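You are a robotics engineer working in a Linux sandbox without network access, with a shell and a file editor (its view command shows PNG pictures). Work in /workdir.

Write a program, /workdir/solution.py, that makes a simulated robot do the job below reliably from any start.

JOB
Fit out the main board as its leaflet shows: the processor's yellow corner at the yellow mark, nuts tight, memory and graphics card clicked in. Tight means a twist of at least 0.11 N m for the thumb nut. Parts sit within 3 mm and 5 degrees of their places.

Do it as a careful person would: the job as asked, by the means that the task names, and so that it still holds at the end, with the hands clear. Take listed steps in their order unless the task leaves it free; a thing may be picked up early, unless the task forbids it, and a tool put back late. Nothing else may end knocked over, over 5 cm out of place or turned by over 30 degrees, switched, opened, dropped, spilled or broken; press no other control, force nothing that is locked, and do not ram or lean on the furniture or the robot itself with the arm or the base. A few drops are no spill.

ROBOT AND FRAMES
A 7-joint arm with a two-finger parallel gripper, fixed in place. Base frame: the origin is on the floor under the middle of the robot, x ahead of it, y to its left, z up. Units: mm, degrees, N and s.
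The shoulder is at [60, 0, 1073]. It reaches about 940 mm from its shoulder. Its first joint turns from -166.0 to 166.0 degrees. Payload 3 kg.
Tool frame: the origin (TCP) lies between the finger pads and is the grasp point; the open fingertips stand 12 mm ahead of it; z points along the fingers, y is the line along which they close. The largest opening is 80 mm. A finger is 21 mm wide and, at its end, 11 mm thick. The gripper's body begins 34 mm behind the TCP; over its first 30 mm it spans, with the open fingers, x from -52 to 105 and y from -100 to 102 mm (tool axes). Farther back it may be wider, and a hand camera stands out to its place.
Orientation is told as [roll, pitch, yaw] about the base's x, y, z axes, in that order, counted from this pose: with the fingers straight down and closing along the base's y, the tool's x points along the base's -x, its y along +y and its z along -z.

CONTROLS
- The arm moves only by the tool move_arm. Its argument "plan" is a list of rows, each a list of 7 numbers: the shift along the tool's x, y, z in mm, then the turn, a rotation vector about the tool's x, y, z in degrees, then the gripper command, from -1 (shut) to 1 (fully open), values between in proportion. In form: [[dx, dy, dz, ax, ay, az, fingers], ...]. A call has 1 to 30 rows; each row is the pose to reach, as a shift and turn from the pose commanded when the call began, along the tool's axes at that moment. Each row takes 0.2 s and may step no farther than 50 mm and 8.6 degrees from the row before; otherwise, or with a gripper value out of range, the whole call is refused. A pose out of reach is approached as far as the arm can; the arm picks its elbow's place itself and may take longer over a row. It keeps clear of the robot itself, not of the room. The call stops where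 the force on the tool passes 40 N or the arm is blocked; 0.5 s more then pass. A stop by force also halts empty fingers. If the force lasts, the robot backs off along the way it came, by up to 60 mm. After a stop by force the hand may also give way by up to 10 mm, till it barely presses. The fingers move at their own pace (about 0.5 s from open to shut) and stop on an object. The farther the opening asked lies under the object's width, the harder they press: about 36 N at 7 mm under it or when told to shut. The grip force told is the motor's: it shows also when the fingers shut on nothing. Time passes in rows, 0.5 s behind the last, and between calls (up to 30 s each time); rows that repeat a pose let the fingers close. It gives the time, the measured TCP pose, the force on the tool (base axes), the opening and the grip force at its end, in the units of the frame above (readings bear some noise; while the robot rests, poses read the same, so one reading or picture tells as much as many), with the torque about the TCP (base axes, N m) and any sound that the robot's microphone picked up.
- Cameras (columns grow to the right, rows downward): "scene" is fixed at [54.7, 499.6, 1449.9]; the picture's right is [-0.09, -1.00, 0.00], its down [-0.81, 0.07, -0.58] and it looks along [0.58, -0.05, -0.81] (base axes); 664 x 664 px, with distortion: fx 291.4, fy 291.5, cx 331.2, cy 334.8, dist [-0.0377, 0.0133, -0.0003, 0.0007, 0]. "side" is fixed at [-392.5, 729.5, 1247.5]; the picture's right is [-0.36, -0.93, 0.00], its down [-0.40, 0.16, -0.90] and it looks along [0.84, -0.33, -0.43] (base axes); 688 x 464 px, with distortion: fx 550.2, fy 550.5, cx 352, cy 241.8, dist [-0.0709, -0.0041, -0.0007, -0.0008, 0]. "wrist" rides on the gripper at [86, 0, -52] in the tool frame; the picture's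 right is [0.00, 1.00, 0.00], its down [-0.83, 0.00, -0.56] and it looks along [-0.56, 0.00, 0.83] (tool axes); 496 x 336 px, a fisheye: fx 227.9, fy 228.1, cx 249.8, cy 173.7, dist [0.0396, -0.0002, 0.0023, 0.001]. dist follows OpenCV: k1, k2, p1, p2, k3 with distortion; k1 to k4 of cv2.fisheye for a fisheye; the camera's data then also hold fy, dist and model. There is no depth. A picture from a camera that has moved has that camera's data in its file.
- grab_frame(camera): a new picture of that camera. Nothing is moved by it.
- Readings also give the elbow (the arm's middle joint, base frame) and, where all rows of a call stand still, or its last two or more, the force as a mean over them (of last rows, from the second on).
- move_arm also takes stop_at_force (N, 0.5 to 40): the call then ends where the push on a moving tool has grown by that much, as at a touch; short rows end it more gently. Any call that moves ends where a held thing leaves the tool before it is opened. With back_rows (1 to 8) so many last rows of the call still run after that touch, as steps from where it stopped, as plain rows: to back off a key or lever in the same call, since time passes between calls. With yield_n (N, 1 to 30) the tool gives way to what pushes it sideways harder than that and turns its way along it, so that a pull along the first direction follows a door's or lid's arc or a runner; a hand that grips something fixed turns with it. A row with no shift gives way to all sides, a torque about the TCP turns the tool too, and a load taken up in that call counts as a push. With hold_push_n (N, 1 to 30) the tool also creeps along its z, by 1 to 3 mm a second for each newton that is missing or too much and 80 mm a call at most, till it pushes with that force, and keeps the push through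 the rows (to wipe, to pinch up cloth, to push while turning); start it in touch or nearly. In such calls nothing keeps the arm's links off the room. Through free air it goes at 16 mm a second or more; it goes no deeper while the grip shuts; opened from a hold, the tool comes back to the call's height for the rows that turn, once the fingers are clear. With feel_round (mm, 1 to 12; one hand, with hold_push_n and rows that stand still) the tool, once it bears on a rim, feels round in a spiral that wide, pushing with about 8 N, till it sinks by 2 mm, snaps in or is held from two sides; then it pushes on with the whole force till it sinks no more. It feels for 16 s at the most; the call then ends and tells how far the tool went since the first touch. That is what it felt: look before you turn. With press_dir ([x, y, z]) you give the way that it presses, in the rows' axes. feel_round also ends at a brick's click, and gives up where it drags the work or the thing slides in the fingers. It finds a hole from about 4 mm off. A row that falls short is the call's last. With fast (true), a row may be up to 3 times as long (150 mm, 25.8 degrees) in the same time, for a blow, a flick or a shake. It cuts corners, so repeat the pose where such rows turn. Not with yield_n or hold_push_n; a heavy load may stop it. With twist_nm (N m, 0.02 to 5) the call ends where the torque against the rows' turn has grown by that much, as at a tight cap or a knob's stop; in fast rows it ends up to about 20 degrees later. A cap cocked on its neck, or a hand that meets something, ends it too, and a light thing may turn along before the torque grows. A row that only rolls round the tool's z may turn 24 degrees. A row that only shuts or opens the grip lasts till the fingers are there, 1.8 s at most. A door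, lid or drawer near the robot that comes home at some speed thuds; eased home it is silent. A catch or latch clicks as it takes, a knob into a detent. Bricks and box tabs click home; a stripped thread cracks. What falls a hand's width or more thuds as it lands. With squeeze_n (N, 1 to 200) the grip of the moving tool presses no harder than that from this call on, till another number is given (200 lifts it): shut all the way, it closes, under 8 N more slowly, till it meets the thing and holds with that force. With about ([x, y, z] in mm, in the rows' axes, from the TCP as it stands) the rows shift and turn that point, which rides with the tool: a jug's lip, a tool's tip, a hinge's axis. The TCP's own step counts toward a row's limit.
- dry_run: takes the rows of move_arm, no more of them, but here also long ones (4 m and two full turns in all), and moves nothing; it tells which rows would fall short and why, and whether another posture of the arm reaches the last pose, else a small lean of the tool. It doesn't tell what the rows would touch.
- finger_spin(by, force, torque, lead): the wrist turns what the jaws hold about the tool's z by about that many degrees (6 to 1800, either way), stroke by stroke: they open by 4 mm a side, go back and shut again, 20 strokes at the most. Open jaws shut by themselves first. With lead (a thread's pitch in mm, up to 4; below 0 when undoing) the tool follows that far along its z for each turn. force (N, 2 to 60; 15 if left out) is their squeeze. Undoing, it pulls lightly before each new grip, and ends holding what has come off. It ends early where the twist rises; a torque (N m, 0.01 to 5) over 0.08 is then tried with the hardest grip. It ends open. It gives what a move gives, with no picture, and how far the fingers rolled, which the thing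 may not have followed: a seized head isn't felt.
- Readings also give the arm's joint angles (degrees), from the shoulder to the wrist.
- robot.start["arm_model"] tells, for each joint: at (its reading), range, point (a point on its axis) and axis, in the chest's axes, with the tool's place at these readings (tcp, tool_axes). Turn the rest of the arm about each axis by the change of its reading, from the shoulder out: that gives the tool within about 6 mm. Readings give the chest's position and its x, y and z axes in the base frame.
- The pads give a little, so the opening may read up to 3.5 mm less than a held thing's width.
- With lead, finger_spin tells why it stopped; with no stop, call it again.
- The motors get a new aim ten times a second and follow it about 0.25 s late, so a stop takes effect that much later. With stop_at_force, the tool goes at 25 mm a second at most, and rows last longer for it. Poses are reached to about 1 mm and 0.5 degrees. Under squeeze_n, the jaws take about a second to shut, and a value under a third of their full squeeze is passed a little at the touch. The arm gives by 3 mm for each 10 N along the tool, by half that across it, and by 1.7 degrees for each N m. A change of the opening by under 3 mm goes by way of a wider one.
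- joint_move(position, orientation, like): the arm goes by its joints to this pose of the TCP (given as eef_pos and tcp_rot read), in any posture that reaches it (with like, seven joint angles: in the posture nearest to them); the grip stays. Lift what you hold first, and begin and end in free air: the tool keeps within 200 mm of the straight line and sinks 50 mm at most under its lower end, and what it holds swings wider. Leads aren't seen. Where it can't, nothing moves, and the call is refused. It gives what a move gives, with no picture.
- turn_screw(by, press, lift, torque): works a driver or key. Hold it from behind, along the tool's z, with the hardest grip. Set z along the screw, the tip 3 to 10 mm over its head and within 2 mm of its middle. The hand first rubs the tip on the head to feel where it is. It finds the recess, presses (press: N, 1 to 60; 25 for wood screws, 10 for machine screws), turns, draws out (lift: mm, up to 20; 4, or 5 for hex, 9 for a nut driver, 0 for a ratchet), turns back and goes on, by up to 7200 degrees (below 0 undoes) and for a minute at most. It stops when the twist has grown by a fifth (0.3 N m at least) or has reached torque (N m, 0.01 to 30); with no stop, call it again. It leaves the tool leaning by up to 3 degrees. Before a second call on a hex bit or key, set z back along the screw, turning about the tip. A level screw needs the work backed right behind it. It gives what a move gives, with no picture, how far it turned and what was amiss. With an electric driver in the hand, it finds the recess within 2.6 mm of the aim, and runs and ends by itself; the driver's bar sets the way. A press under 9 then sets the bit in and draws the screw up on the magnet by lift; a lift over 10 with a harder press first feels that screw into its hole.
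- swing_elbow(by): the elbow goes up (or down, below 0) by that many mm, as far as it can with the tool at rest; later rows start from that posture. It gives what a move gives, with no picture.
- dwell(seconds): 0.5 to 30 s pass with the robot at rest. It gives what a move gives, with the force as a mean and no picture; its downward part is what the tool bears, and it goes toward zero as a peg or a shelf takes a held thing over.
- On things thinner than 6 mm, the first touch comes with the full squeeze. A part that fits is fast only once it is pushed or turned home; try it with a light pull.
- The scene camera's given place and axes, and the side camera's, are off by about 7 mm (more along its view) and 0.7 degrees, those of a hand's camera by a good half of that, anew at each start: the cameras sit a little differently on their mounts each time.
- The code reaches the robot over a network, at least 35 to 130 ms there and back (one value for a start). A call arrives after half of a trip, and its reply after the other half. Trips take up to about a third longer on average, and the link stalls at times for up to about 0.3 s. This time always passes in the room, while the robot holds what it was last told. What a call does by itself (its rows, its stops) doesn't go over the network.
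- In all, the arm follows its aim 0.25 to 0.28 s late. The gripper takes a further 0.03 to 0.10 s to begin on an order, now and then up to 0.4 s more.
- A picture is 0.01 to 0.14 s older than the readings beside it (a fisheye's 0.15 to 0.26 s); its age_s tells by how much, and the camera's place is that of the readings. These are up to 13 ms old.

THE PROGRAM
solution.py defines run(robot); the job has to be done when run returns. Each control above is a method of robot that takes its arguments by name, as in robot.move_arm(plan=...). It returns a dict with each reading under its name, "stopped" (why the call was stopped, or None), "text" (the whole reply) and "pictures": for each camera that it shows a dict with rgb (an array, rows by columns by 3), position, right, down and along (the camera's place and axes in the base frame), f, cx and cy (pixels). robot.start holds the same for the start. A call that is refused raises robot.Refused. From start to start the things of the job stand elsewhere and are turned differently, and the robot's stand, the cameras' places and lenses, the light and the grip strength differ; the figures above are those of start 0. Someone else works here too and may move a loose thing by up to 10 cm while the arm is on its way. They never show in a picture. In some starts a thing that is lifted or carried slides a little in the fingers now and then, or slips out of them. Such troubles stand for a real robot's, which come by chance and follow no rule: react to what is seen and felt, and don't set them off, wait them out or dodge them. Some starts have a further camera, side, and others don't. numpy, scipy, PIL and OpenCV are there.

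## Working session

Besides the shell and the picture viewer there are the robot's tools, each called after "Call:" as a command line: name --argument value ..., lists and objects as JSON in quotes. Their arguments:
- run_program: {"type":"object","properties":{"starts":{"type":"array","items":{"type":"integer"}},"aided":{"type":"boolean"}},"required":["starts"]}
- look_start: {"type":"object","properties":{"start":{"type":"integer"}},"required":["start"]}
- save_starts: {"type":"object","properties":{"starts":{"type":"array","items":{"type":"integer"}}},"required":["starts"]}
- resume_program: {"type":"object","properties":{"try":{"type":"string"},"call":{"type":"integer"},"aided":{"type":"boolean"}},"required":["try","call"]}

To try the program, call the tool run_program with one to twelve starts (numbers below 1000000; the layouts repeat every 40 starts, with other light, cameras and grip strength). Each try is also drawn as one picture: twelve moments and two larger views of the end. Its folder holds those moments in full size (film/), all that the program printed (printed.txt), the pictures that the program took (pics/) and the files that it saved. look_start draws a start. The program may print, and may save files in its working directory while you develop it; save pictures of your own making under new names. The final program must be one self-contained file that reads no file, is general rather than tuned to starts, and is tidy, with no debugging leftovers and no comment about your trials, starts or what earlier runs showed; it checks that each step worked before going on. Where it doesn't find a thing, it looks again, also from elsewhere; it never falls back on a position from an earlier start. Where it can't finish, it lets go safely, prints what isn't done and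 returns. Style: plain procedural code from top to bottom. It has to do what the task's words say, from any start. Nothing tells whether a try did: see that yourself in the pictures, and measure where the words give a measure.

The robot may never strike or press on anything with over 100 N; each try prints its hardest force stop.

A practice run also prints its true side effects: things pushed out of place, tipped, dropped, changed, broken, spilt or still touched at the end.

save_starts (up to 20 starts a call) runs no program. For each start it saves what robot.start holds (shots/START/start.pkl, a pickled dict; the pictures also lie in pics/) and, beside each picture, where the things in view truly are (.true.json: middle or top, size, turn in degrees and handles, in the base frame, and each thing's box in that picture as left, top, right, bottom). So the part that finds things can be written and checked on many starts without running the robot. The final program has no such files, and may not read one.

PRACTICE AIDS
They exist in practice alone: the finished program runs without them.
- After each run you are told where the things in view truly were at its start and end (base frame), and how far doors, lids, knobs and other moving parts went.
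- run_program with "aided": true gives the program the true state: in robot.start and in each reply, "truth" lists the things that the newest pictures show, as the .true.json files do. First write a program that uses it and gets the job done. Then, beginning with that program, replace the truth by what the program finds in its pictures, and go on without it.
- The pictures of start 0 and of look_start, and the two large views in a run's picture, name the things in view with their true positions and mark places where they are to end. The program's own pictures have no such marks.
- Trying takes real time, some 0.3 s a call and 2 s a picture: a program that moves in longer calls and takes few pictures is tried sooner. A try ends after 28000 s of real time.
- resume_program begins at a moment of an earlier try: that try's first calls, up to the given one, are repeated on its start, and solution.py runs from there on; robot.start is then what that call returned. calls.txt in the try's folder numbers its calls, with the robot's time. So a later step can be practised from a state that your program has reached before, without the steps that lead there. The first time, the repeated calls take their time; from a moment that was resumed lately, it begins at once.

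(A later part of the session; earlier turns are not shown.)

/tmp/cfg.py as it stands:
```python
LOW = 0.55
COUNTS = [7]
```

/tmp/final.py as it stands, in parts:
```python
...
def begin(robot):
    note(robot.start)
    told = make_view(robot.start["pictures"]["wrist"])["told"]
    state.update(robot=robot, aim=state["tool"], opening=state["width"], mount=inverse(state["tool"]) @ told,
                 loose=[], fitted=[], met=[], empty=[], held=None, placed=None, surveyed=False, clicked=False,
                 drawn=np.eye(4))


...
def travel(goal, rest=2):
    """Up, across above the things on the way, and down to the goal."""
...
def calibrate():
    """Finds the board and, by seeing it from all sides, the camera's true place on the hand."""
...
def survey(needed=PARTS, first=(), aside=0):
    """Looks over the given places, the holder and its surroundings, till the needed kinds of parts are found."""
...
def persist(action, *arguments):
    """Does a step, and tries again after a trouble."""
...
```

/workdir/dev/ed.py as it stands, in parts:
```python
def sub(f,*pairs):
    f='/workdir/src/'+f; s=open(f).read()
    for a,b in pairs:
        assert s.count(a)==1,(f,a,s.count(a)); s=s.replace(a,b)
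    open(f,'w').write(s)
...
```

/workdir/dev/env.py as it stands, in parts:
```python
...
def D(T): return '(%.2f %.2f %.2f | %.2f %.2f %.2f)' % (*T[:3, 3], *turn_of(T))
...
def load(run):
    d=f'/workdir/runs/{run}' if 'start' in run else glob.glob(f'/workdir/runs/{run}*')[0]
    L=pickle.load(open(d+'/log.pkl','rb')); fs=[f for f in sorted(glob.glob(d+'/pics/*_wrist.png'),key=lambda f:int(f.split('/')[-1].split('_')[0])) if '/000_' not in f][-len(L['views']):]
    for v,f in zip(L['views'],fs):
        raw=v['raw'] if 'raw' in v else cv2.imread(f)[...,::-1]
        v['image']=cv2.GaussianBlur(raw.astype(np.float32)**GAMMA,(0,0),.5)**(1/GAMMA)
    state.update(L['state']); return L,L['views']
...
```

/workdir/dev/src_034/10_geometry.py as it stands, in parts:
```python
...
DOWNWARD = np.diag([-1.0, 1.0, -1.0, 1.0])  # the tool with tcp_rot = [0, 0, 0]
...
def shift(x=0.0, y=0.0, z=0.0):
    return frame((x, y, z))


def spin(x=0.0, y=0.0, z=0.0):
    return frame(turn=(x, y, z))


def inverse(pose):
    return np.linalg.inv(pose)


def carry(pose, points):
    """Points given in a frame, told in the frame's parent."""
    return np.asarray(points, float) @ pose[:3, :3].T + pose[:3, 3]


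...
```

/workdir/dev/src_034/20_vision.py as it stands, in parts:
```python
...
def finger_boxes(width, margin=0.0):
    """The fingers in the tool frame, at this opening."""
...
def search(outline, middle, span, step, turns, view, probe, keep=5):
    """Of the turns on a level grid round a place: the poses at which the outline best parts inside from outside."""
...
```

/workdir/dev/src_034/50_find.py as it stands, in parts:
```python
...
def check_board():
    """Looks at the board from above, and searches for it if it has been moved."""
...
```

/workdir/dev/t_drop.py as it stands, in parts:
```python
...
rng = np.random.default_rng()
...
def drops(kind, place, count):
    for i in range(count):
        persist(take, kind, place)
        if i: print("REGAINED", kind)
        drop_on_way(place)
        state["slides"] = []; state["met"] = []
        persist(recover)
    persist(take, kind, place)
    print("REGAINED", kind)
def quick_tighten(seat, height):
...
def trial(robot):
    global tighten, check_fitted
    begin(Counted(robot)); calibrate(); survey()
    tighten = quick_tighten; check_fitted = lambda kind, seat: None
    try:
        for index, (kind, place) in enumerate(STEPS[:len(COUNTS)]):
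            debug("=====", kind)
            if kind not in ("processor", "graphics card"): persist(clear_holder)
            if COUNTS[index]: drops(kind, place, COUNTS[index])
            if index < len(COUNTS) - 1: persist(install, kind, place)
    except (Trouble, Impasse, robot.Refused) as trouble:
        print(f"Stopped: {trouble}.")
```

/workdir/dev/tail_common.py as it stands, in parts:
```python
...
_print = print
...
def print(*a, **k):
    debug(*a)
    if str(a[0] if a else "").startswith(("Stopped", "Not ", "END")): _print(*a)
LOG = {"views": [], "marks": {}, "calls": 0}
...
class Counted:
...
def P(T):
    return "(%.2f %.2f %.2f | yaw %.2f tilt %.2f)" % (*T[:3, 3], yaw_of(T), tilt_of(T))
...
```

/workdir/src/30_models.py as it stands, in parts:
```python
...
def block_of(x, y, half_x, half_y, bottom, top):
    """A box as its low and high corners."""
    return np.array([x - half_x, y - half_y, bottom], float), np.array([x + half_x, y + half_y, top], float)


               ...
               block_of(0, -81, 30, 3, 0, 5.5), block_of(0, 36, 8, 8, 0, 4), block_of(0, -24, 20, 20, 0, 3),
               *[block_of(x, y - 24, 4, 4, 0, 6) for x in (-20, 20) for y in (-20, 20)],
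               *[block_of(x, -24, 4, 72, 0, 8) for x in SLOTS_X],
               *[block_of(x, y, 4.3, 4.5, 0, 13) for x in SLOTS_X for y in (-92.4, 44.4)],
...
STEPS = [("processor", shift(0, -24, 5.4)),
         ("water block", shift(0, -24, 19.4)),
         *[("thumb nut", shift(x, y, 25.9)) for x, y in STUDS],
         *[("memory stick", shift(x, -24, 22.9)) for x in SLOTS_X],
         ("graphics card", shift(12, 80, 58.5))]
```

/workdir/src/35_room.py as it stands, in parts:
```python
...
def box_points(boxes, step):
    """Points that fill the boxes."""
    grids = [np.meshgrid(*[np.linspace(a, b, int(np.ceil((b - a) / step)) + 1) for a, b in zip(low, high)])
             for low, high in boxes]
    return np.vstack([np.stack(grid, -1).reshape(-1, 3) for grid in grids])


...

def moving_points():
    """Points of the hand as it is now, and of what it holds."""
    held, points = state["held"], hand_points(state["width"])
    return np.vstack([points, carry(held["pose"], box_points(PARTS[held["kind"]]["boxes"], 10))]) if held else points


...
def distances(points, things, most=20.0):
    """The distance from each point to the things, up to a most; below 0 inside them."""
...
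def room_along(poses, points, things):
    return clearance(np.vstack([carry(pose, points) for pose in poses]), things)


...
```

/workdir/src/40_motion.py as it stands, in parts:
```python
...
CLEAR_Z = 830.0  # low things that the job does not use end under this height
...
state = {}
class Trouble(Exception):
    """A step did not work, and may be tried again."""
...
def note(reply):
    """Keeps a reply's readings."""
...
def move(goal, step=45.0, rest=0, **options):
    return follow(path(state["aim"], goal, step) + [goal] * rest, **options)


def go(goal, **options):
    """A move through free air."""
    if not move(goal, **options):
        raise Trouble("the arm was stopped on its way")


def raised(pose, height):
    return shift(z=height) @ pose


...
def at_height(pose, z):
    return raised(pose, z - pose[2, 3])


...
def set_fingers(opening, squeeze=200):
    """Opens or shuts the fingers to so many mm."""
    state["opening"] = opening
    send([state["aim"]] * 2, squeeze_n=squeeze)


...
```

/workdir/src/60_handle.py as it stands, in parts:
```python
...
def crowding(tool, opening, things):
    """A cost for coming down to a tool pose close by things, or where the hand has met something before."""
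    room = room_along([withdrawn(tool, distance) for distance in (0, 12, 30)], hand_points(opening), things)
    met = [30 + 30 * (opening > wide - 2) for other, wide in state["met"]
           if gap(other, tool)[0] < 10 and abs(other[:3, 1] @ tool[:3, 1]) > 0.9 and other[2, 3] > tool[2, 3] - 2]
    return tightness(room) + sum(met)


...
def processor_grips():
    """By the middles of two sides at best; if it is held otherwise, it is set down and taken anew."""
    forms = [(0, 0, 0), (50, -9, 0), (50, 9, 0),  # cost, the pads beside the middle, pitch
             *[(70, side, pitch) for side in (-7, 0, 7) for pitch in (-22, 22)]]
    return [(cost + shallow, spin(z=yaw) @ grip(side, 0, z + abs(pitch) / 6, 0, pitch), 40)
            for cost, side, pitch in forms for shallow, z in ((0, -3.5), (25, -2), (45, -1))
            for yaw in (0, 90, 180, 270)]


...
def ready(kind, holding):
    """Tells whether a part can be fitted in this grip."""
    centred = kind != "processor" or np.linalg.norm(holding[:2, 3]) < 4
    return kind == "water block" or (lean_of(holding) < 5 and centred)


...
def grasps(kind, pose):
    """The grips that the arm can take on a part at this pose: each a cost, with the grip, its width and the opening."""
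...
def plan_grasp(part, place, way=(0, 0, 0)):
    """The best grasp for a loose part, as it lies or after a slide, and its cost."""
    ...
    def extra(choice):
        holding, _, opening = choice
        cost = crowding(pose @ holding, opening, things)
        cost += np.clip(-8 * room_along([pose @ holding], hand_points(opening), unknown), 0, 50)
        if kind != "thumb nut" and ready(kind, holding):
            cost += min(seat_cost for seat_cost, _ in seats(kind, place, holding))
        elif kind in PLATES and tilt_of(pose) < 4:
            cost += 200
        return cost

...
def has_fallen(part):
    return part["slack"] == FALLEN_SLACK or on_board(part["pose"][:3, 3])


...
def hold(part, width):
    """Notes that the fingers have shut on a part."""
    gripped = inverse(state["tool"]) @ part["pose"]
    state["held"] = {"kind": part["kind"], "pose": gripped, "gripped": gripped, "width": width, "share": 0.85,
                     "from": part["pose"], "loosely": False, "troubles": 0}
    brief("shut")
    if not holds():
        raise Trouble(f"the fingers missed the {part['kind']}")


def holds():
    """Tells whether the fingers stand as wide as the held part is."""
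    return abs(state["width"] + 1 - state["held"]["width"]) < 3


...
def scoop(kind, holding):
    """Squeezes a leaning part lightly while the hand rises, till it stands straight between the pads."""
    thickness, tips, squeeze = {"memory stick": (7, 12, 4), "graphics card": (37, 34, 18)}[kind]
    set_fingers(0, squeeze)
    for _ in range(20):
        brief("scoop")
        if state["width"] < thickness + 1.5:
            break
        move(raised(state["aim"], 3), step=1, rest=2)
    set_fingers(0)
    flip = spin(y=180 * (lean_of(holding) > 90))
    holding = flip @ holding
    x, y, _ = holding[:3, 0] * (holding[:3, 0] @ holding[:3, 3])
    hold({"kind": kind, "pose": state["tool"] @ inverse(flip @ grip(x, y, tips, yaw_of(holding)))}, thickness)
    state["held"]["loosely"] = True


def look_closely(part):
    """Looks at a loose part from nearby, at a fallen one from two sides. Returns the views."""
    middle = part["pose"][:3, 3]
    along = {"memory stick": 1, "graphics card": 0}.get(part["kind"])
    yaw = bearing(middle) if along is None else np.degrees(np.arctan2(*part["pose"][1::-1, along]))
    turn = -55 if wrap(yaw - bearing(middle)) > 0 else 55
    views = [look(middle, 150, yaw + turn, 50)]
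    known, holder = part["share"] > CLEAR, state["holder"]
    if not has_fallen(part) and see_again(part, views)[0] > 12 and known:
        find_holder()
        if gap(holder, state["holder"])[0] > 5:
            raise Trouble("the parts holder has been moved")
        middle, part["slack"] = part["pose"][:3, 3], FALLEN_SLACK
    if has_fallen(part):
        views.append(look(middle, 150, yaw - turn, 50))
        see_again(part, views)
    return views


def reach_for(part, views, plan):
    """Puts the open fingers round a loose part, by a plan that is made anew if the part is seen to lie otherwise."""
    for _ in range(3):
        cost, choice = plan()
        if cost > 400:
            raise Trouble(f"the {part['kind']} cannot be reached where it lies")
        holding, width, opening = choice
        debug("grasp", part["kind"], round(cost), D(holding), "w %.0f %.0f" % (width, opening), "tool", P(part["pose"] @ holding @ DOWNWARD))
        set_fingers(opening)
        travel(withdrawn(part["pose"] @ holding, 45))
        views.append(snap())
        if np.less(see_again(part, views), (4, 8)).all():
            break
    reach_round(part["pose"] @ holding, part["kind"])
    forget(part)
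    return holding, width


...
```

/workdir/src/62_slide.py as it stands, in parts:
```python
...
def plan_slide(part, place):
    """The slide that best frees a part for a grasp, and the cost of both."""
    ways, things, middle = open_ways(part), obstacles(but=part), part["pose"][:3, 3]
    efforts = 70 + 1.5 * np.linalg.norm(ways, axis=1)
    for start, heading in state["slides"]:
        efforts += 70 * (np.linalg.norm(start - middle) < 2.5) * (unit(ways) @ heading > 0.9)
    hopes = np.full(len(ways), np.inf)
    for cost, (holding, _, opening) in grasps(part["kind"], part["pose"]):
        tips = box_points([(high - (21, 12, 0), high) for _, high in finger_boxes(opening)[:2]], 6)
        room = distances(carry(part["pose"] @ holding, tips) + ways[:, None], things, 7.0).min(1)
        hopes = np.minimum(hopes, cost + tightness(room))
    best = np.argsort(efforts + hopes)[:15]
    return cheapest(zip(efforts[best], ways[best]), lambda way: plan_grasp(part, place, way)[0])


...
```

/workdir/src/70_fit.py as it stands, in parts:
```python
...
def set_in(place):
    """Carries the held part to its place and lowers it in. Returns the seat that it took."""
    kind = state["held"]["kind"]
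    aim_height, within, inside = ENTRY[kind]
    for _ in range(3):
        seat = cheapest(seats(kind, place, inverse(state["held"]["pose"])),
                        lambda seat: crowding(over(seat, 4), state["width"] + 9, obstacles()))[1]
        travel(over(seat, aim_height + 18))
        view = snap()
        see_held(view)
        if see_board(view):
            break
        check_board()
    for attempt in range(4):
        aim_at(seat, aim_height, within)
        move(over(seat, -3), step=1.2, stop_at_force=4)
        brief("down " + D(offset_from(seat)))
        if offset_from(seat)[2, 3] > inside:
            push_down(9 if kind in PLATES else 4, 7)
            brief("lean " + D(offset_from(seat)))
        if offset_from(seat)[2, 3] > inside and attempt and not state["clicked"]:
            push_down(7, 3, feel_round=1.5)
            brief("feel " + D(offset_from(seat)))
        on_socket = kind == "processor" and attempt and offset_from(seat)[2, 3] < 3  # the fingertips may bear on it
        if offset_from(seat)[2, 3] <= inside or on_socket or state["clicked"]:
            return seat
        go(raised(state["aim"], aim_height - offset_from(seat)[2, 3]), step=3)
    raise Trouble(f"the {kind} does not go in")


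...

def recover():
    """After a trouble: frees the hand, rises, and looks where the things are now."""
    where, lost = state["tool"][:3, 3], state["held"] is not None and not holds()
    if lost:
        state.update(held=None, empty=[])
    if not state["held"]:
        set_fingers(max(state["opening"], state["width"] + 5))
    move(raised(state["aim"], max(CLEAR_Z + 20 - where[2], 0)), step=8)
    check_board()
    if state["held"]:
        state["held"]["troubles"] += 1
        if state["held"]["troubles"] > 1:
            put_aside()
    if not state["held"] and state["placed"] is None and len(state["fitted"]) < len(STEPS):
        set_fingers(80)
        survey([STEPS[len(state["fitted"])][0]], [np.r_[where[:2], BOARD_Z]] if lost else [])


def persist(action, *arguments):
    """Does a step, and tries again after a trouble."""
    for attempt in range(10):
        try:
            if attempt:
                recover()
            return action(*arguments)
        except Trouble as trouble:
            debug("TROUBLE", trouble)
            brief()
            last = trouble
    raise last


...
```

View /tmp/a.png

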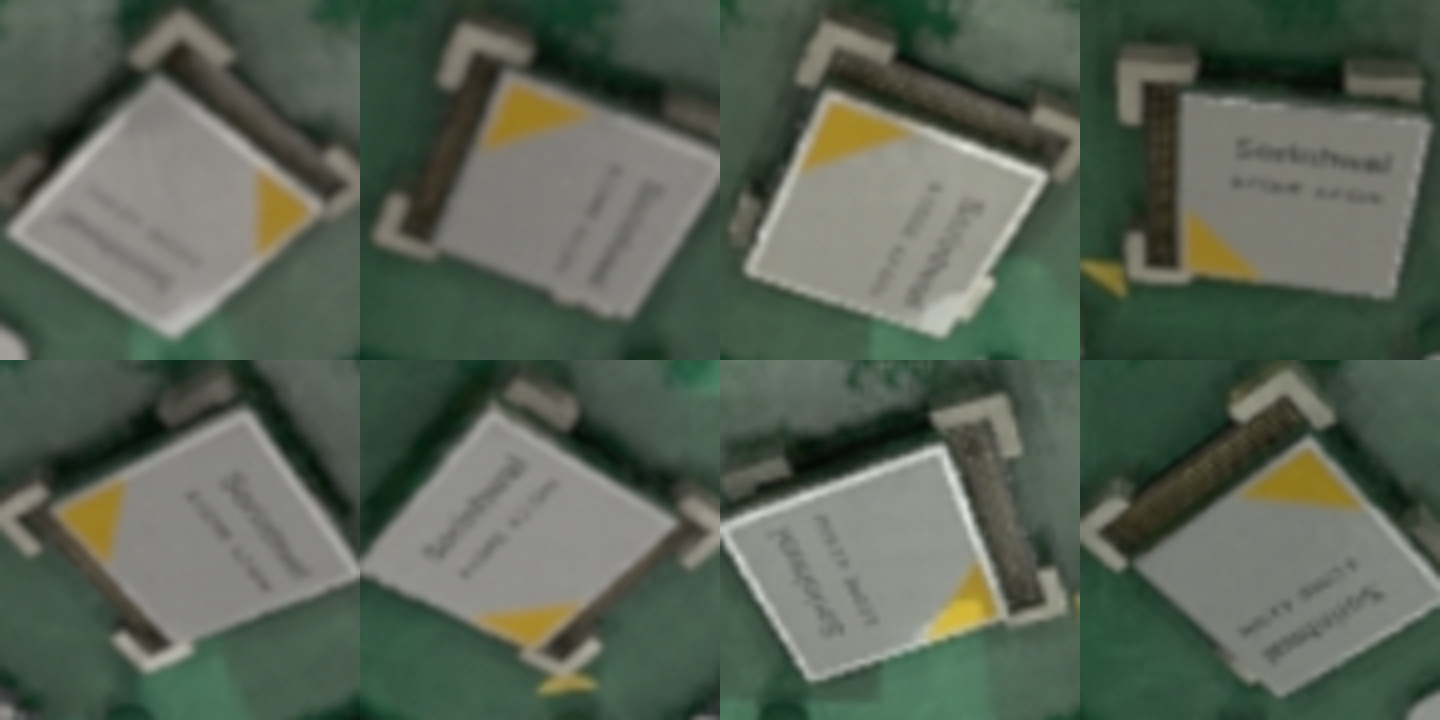

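```bash
cd /workdir && python3 - <<'E'
import glob,re
for f in sorted(glob.glob('runs/0[23]*/log.txt')):
    if int(f[5:8])<22: continue
    L=open(f).read().split('\n'); step=None; shut=None
    for i,l in enumerate(L):
        if l.startswith('====='): step=l[6:]
        m=re.match(r'shut t ([\d.]+)',l)
        if m: shut=float(m.group(1))
        if 'held thing left' in l and 'STOP' in l and 'drop_on' not in l:
            m=re.search(r' t ([\d.]+) \[.*?\] (\[.*\])',l)
            nxt=next((x for x in L[i:i+40] if x.startswith('see')),'')
            print(f[5:-8],step,l.split()[1][:28],'dt %.1f'%(float(m.group(1))-shut),m.group(2),'->',nxt[4:75])
E
```

```text
028_start10 graphics card set_in/travel/follow/<genexp dt 3.2 [517.4, 633.3, 892.7] -> graphics card (517.39 630.21 805.44 | yaw -45.20 tilt 0.25) [0.95] 
028_start14 memory stick set_in/travel/follow/<genexp dt 4.0 [345.4, 599.6, 866.2] -> memory stick (319.92 633.03 768.16 | yaw -57.38 tilt 89.81) [0.72, 0.7]
028_start14 memory stick scoop/move/follow/<genexpr>/ dt 71.2 [305.7, 659.4, 787.8] -> graphics card (445.60 664.85 804.80 | yaw -46.47 tilt 0.26) [0.94] 
028_start19 thumb nut set_in/travel/follow/<genexp dt 4.6 [312.2, 522.0, 833.8] -> thumb nut (198.63 575.46 752.96 | yaw 0.01 tilt 0.03) [0.87, 0.85] 
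028_start20 thumb nut set_in/travel/follow/<genexp dt 5.3 [391.0, 474.1, 829.6] -> thumb nut (237.58 624.15 762.02 | yaw -0.00 tilt 0.03) [0.92, 0.9] 
028_start20 thumb nut set_in/travel/follow/<genexp dt 5.7 [412.4, 401.7, 832.0] -> thumb nut (346.36 461.69 762.00 | yaw -0.00 tilt 0.02) [0.96, 0.93] 
028_start21 thumb nut set_in/travel/follow/<genexp dt 6.6 [586.2, 433.9, 841.9] -> thumb nut (479.68 488.63 761.97 | yaw 0.00 tilt 0.02) [0.96, 0.94] 
028_start9 thumb nut set_in/travel/follow/<genexp dt 5.1 [253.7, 460.2, 833.2] -> thumb nut (146.96 524.24 762.03 | yaw -0.00 tilt 0.04) [0.95, 0.93] 
028_start9 thumb nut set_in/travel/follow/<genexp dt 4.3 [291.1, 435.9, 825.6] -> thumb nut (190.46 497.80 762.02 | yaw 0.00 tilt 0.04) [0.9, 0.88] 
028_start9 thumb nut set_in/travel/follow/<genexp dt 4.8 [387.7, 374.6, 829.6] -> thumb nut (286.52 437.47 753.01 | yaw 0.00 tilt 0.02) [0.8, 0.79] 
029_start23 water block set_in/travel/follow/<genexp dt 4.0 [533.6, 500.3, 820.9] -> water block (475.70 566.88 766.17 | yaw 121.65 tilt 9.01) [0.81, 0.84] 
029_start23 thumb nut set_in/travel/follow/<genexp dt 6.6 [657.2, 327.2, 832.8] -> thumb nut (373.60 524.34 761.97 | yaw 0.00 tilt 0.01) [0.91, 0.89] 
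029_start39 processor set_in/travel/follow/<genexp dt 8.7 [631.9, 386.9, 810.9] -> processor (621.90 391.79 774.50 | yaw 137.40 tilt 4.33) [0.73, 0.78] fa
030_start4 processor set_in/travel/follow/<genexp dt 4.0 [431.0, 459.7, 825.7] -> processor (346.02 488.22 761.00 | yaw -46.83 tilt 0.13) [0.84] 
030_start4 memory stick set_in/travel/follow/<genexp dt 4.6 [380.2, 644.6, 916.9] -> memory stick (664.80 754.61 773.50 | yaw 125.75 tilt 0.35) [np.float64(
030_start55 water block go/move/follow/<genexpr>/sen dt 2.8 [542.6, 557.0, 795.3] -> water block (543.21 556.34 766.43 | yaw 135.37 tilt 0.06) [0.86] 
030_start55 thumb nut set_in/travel/follow/<genexp dt 5.2 [523.7, 425.0, 827.4] -> thumb nut (378.58 447.05 752.98 | yaw 0.00 tilt 0.02) [0.83, 0.81] 
031_start118 graphics card raise_card/lean_card/follow/ dt 236.4 [437.9, 616.9, 856.8] -> graphics card (397.86 692.89 758.39 | yaw -101.46 tilt 89.65) [0.62, 0.
031_start43 again scoop/move/follow/<genexpr>/ dt 50.1 [220.7, 695.2, 770.6] -> 
031_start43 again look/travel/follow/<genexpr> dt 38.4 [516.0, 446.3, 918.1] -> memory stick (526.03 433.86 783.42 | yaw -43.78 tilt 55.42) [np.float64
031_start43 again scoop/move/follow/<genexpr>/ dt 128.4 [528.8, 432.3, 811.2] -> memory stick (518.09 440.82 779.47 | yaw -47.00 tilt 90.18) [np.float64
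031_start43 again scoop/move/follow/<genexpr>/ dt 61.6 [219.7, 695.7, 783.1] -> 
031_start47 again scoop/move/follow/<genexpr>/ dt 46.6 [397.1, 630.3, 767.1] -> memory stick (480.12 498.98 769.51 | yaw -28.73 tilt 0.00) [0.23, 0.57]
031_start81 thumb nut stow_card/travel/follow/<gen dt 4.0 [411.9, 608.9, 903.8] -> graphics card (374.56 582.17 795.00 | yaw 42.26 tilt 60.41) [0.6, 0.58]
031_start81 thumb nut touch_down/travel/follow/<ge dt 8.5 [187.3, 560.5, 820.9] -> thumb nut (133.05 557.67 748.28 | yaw -20.99 tilt 90.03) [0.32, 0.84] 
033_start238 processor aim_at/settle/follow/<genexp dt 14.4 [438.6, 382.9, 787.2] -> processor (438.79 382.10 772.77 | yaw -127.38 tilt 0.31) [0.79, 0.77] 
033_start242 thumb nut set_in/travel/follow/<genexp dt 4.4 [552.3, 459.0, 843.3] -> thumb nut (527.72 473.23 752.76 | yaw -39.20 tilt 22.25) [0.54, 0.65] f
034_start212 processor set_in/travel/follow/<genexp dt 4.5 [573.7, 390.6, 824.5] -> processor (474.91 436.26 752.14 | yaw -45.12 tilt 0.12) [0.9] 
034_start212 processor set_in/travel/follow/<genexp dt 4.8 [645.8, 356.4, 812.3] -> processor (579.78 384.67 776.12 | yaw -53.36 tilt 17.18) [0.72, 0.21] f
034_start213 memory stick go/move/follow/<genexpr>/sen dt 2.4 [395.6, 678.7, 806.0] -> memory stick (394.70 677.41 769.31 | yaw -49.01 tilt 0.01) [0.72] 
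034_start213 memory stick set_in/travel/follow/<genexp dt 4.1 [414.5, 635.6, 856.0] -> memory stick (333.50 739.74 748.83 | yaw -45.99 tilt 104.50) [0.54, 0.5
034_start214 thumb nut set_in/travel/follow/<genexp dt 4.4 [407.6, 510.2, 842.2] -> thumb nut (303.33 562.98 762.03 | yaw 0.00 tilt 0.05) [0.9, 0.88] 
034_start218 thumb nut set_in/travel/follow/<genexp dt 4.8 [378.2, 466.1, 838.2] -> thumb nut (272.21 471.89 752.99 | yaw 0.00 tilt 0.03) [0.76, 0.7] 
034_start218 thumb nut set_in/travel/follow/<genexp dt 3.1 [273.3, 532.3, 794.0] -> thumb nut (273.29 531.28 761.93 | yaw 0.01 tilt 0.06) [0.8, 0.78] 
034_start218 thumb nut set_in/travel/follow/<genexp dt 6.0 [553.1, 402.3, 836.1] -> thumb nut (467.49 479.69 762.02 | yaw -0.00 tilt 0.03) [0.9, 0.88] 
034_start222 thumb nut set_in/travel/follow/<genexp dt 3.0 [114.7, 633.2, 789.8] -> thumb nut (117.51 636.78 752.97 | yaw 0.00 tilt 0.04) [0.85, 0.83] 
034_start222 graphics card return_holder/drag/follow/<g dt 56.9 [277.7, 545.0, 770.0] -> 
034_start224 processor set_in/travel/follow/<genexp dt 5.1 [535.3, 271.3, 824.4] -> processor (517.50 291.58 770.22 | yaw -46.71 tilt 0.15) [0.77, 0.81] 
035_start306 processor go/move/follow/<genexpr>/sen dt 2.4 [370.6, 524.8, 794.7] -> processor (370.27 524.44 761.27 | yaw -45.26 tilt 0.19) [0.85] 
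035_start308 processor go/move/follow/<genexpr>/sen dt 1.2 [675.6, 315.7, 790.9] -> processor (670.04 313.40 773.22 | yaw 45.86 tilt 8.27) [0.51, 0.77] fal
035_start311 processor go/move/follow/<genexpr>/sen dt 2.5 [310.8, 553.3, 794.5] -> processor (310.98 553.37 761.26 | yaw -37.13 tilt 0.09) [0.86] 
035_start312 processor touch_down/move/follow/<gene dt 7.0 [334.5, 499.7, 799.0] -> processor (336.10 500.34 762.31 | yaw -43.18 tilt 0.40) [0.86] 
035_start312 processor go/move/follow/<genexpr>/sen dt 1.3 [538.8, 352.2, 793.1] -> processor (540.20 353.64 775.99 | yaw 67.71 tilt 4.39) [0.69, 0.76] fal
```

```bash
cd /workdir && cat dev/ed.py && cat > /tmp/e.py <<'E'
exec(open('/workdir/dev/ed.py').read())
sub('30_models.py',
("""               *[block_of(x, y - 24, 4, 4, 0, 6) for x in (-20, 20) for y in (-20, 20)],
""","""               *[block_of(i * x, j * y - 24, 23.75 - x, 23.75 - y, 0, 6)
                 for x, y in ((17.9, 21.9), (21.9, 17.9)) for i in (-1, 1) for j in (-1, 1)],
"""))
sub('35_room.py',
('''def moving_points():''','''def swept_points(width, opening, step=3):
    """Points in the tool frame that the fingertips pass through as they shut from an opening to a width."""
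    finger = box_points([((-10.5, width / 2, 12 - step), (10.5, opening / 2 + 12, 12))], step)
    return np.vstack([finger, finger * (1, -1, 1)])


def moving_points():'''))
sub('60_handle.py',
("""    forms = [(0, 0, 0), (50, -9, 0), (50, 9, 0),  # cost, the pads beside the middle, pitch
""","""    forms = [(0, 0, 0),  # cost, the pads beside the middle, pitch
             *[(40 + side, k * side, 0) for side in (3, 5, 7, 9) for k in (-1, 1)],
"""),
("""    centred = kind != "processor" or np.linalg.norm(holding[:2, 3]) < 4
""","""    centred = kind != "processor" or np.linalg.norm(holding[:2, 3]) < 2
"""),
("""        holding, _, opening = choice
        cost = crowding(pose @ holding, opening, things)
""","""        holding, width, opening = choice
        cost = crowding(pose @ holding, opening, things)
        cost += 60 * max(1.2 - room_along([pose @ holding], swept_points(width, opening), things), 0)
"""),
("""    if not holds():
        raise Trouble(f"the fingers missed the {part['kind']}")
""","""    if not holds():
        state["met"].append((state["tool"], 0))
        raise Trouble(f"the fingers missed the {part['kind']}")
"""),
("""    else:
        set_fingers(0)
        hold(part, width)
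""","""    else:
        if has_fallen(part):
            set_fingers(0, 10)
        set_fingers(0)
        hold(part, width)
"""))
sub('62_slide.py',
("""    for cost, (holding, _, opening) in grasps(part["kind"], part["pose"]):
        tips = box_points([(high - (21, 12, 0), high) for _, high in finger_boxes(opening)[:2]], 6)
        room = distances(carry(part["pose"] @ holding, tips) + ways[:, None], things, 7.0).min(1)
""","""    for cost, (holding, width, opening) in grasps(part["kind"], part["pose"]):
        tips = swept_points(width, opening, 6)
        room = distances(carry(part["pose"] @ holding, tips[tips[:, 2] > 11]) + ways[:, None], things, 7.0).min(1)
"""))
sub('70_fit.py',
('''def recover():
''','''def unwind():
    """Takes the arm back to its first posture if its wrist has wound itself up."""
    robot = state["robot"]
    if abs(state["reply"]["joint angles"][4]) > 100:
        move(at_height(state["aim"], CLEAR_Z + 150))
        note(robot.joint_move(position=robot.start["eef_pos"], orientation=robot.start["tcp_rot"],
                              like=robot.start["joint angles"]))
        state["aim"] = state["tool"]


def recover():
'''),
("""    check_board()
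    if state["held"]:
        state["held"]["troubles"] += 1""","""    unwind()
    check_board()
    if state["held"]:
        state["held"]["troubles"] += 1"""),
("for attempt in range(10):","for attempt in range(16):"))
E
python3 /tmp/e.py && cat > /tmp/b.py <<'E'
exec(open('/workdir/dev/env.py').read())
for run in ('035_start305','035_start308','035_start310','035_start311','035_start303','035_start309','035_start306','035_start313'):
    L=pickle.load(open(f'/workdir/runs/{run}/log.pkl','rb')); state.update(L['state']); s=state
    pose=s['held']['from'] if s['held'] else shift(499.75,274.15,778.3)@spin(z=11.5)@spin(y=-7)
    state.update(held=None,met=[],slides=[]); part={'kind':'processor','pose':pose}
    t=time.time(); c,ch=plan_grasp(part,STEPS[0][1]); t=time.time()-t
    print(run,D(inverse(s['board']@shift(0,-24,0))@pose),round(c),D(inverse(s['board']@shift(0,-24,0))@pose@ch[0]@shift(z=12)@DOWNWARD),ch[1:],'%.1fs'%t)
    if c>120: t=time.time(); print('   slide',plan_slide(part,STEPS[0][1]),'%.1fs'%(time.time()-t))
E
python3 /tmp/b.py
```

```text
def sub(f,*pairs):
    f='/workdir/src/'+f; s=open(f).read()
    for a,b in pairs:
        assert s.count(a)==1,(f,a,s.count(a)); s=s.replace(a,b)
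    open(f,'w').write(s)
def between(f,a,b,new):
    f='/workdir/src/'+f; s=open(f).read(); i=s.index(a); j=s.index(b,i) if b else len(s); open(f,'w').write(s[:i]+new+s[j:])
035_start305 (-0.83 5.50 7.06 | 5.59 0.11 1.32) 99 (-0.83 5.60 6.07 | 4.49 -4.32 91.25) (40, 52) 2.7s
035_start308 (5.50 0.19 7.21 | -0.18 -4.36 -0.31) 76 (5.58 0.18 6.21 | 3.29 -3.57 -90.26) (40, 52) 0.9s
035_start310 (-0.41 5.54 6.75 | 4.21 -0.01 0.16) 95 (-0.41 5.61 5.75 | 4.21 -0.01 0.16) (40, 52) 2.0s
035_start311 (-0.81 6.36 7.41 | 4.40 0.09 1.28) 73 (-0.81 6.43 6.41 | -0.14 6.86 -178.59) (40, 52) 1.2s
035_start303 (2.71 0.20 7.42 | 0.41 -3.96 0.10) 75 (2.78 0.20 6.42 | -2.79 -3.43 90.06) (40, 52) 1.4s
035_start309 (-0.05 -4.26 7.32 | -4.60 -0.40 0.64) 73 (-0.04 -4.34 6.32 | 0.62 -7.19 -179.22) (40, 52) 1.1s
035_start306 (53.29 -55.50 14.38 | -2.84 -2.25 32.82) 122 (53.34 -55.53 13.38 | 2.97 -3.75 -147.11) (40, 52) 3.2s
   slide (np.float64(122.23025658561835), array([ 3.81, 23.7 ,  0.  ])) 22.0s
035_start313 (-60.43 37.65 11.01 | 0.62 -6.98 10.21) 124 (-53.80 38.84 13.51 | -1.34 14.96 10.16) (40, 52) 3.4s
   slide (np.float64(130.68919338938883), array([-23.04,  -6.73,   0.  ])) 29.0s
```

```bash
cd /workdir && cat > /tmp/e.py <<'E'
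exec(open('/workdir/dev/ed.py').read())
sub('60_handle.py',
("""        hold(part, width)
    go(raised(state["aim"], 25), step=6, rest=2)
""","""        hold(part, width)
    tool = state["tool"]
    if not move(raised(state["aim"], 25), step=6, rest=2):
        state["met"] += [(tool, 0)] * int(has_fallen(part))
        raise Trouble(f"the {kind} did not come up with the hand")
"""))
E
python3 /tmp/e.py && cat > dev/t_unwind.py <<'E'
def trial(robot):
    begin_reply = robot.start
    state.update(robot=robot); note(robot.start); state.update(aim=state["tool"], opening=state["width"])
    _print(robot.start["joint angles"], P(state["tool"] @ DOWNWARD))
    move(raised(state["aim"], 60), step=8); _print(state["reply"]["joint angles"], P(state["tool"] @ DOWNWARD), state["reply"]["text"][:200])
    move(at_height(state["aim"], CLEAR_Z + 150)); _print(state["reply"]["joint angles"], P(state["tool"] @ DOWNWARD))
    r = note(robot.joint_move(position=[436.4, 212.2, 1060.1], orientation=[0, 0, 0], like=[27.7, -19.2, 1.6, 140.9, 0.6, 58.3, 28.9]))
    _print(r["text"]); state["aim"] = state["tool"]
    move(raised(state["aim"], -60), step=8); _print(state["reply"]["joint angles"], P(state["tool"] @ DOWNWARD))
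E
./build.sh dev/tail_common.py dev/t_unwind.py; cat build.sh
```

```text
#!/bin/bash
# build.sh [tail files...]
cd /workdir; cat src/*.py "$@" > solution.py; python3 -m py_compile solution.py
```

Call:
resume_program --try "035_start313" --call 143

```text
start 313: the program ran to its end; ended at 364 s after 4 calls; force stops 0; side effects: none; picture: runs/036_start313/film.png
truly, at the start (base frame, mm): main board middle [563.0, 262.0, 765.0], turned 1.0 degrees; processor middle [308.0, 386.0, 760.0], turned -47.0 degrees; water block middle [385.0, 479.0, 767.0], turned -47.0 degrees; thumb nut middle [203.0, 462.0, 762.0], turned 62.0 degrees; thumb nut middle [182.0, 575.0, 753.0], turned 45.0 degrees; thumb nut middle [234.0, 433.0, 762.0], turned 48.0 degrees; thumb nut middle [257.0, 459.0, 762.0], turned 51.0 degrees; memory stick middle [283.0, 580.0, 769.0], turned -47.0 degrees; memory stick middle [317.0, 544.0, 769.0], turned -47.0 degrees; graphics card middle [439.0, 593.0, 805.0], turned -47.0 degrees; parts holder middle [354.0, 512.0, 759.0], turned -47.0 degrees; arcade stick case middle [73.0, 723.0, 786.0], turned -45.0 degrees
truly, at the end (base frame, mm): main board middle [567.0, 263.0, 765.0], turned 0.0 degrees; processor middle [432.0, 300.0, 742.0], turned 0.0 degrees; water block middle [385.0, 480.0, 767.0], turned -47.0 degrees; thumb nut middle [203.0, 462.0, 762.0], turned 61.0 degrees; thumb nut middle [182.0, 575.0, 753.0], turned 45.0 degrees; thumb nut middle [234.0, 434.0, 762.0], turned 47.0 degrees; thumb nut middle [258.0, 458.0, 762.0], turned 51.0 degrees; memory stick middle [284.0, 579.0, 769.0], turned -47.0 degrees; memory stick middle [318.0, 543.0, 769.0], turned -47.0 degrees; graphics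 card middle [439.0, 593.0, 805.0], turned -47.0 degrees; keycap middle [626.0, 57.0, 746.0], turned -50.0 degrees; keycap middle [665.0, 95.0, 746.0], turned -39.0 degrees; keycap middle [704.0, 134.0, 746.0], turned -50.0 degrees; keycap middle [663.0, 20.0, 746.0], turned -42.0 degrees; keycap middle [702.0, 59.0, 746.0], turned -45.0 degrees; keycap middle [743.0, 173.0, 746.0], turned -39.0 degrees
[33.3, 25.5, 17.7, 114.8, 161.8, -32.9, -154.2] (388.60 333.70 872.70 | yaw 37.62 tilt 9.31)
[32.1, 24.7, 18.6, 115.1, 162.5, -33.1, -155.1] (388.90 332.60 878.70 | yaw 37.60 tilt 9.60) time: 356.0
eef_pos: [388.9, 332.6, 878.7]
tcp_rot: [0.0, -9.6, 37.6]
contact_force: [0.0, 0.9, 0.1]
moment: [-0.02, 0.01, 0.03]
width: 4.0
gripper_force: 0.0
joint angles: [32.1, 24.7, 18.6, 115.1, 1
[31.7, 22.7, 19.1, 116.4, 162.6, -32.6, -155.0] (387.10 331.10 888.00 | yaw 37.60 tilt 10.70)
time: 362.1
eef_pos: [436.4, 211.8, 1060.4]
tcp_rot: [-0.1, 0.2, 0.2]
contact_force: [-0.2, -0.5, 0.2]
moment: [0.04, 0.02, -0.04]
width: 4.0
gripper_force: 0.0
joint angles: [26.5, -19.1, 2.7, 140.7, 1.1, 58.6, 28.3]
elbow: [35.1, -8.4, 1398.6]
chest position: [-0.0, -0.2, 1073.0]
chest axes: [[1.0, 0.0, 0.0], [0.0, 1.0, 0.0], [0.0, 0.0, 1.0]]
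[26.2, -14.2, 3.1, 145.7, 1.1, 48.7, 28.3] (436.60 212.10 999.40 | yaw 0.20 tilt 0.20)
END real 147 cpu 1 {} fitted 0
```

```bash
cd /workdir && python3 - <<'E'
s=open('dev/t_drop.py').read()
s=s.replace("""        persist(take, kind, place)
        if i: print("REGAINED", kind)
""","""        persist(take, kind, place)
        if i: print("REGAINED", kind)
        home = state["held"]["from"][:3, 3] if i == 0 else home
        if i and np.linalg.norm(state["held"]["from"][:3, 3] - home) > 60:
            try: travel(shift(*(home + (0, 0, 45) - (state["aim"] @ state["held"]["pose"])[:3, 3])) @ state["aim"])
            except Trouble: persist(recover); continue
""")
s=s.replace("""        state["slides"] = []; state["met"] = []
""","""        state["slides"] = []; state["met"] = []; LOG["drop"] = LOG.get("drop", 0) + 1
""")
s=s.replace("""    begin(Counted(robot)); calibrate(); survey()
""","""    begin(Counted(robot)); calibrate(); survey()
    COUNTS = PLANS[int(rng.integers(len(PLANS)))]; print("PLAN", COUNTS)
""")
s=s.replace("""    except (Trouble, Impasse, robot.Refused) as trouble:
        print(f"Stopped: {trouble}.")""","""    except (Trouble, Impasse, robot.Refused) as trouble:
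        print(f"Stopped: {trouble}. after drop {LOG.get('drop')}")
    print("END drops", LOG.get("drop"), COUNTS)""")
open('dev/t_drop.py','w').write(s)
open('/tmp/cfg.py','w').write("\nLOW = 0.4\nPLANS = [[2, 1, 0, 0, 0, 4]]\n")
E
./build.sh dev/tail_common.py dev/t_drop.py /tmp/cfg.py; python3 dev/strip.py /tmp/final.py
```

```text
unused top: []
lines 2001 longest 123 over 120: 1
```

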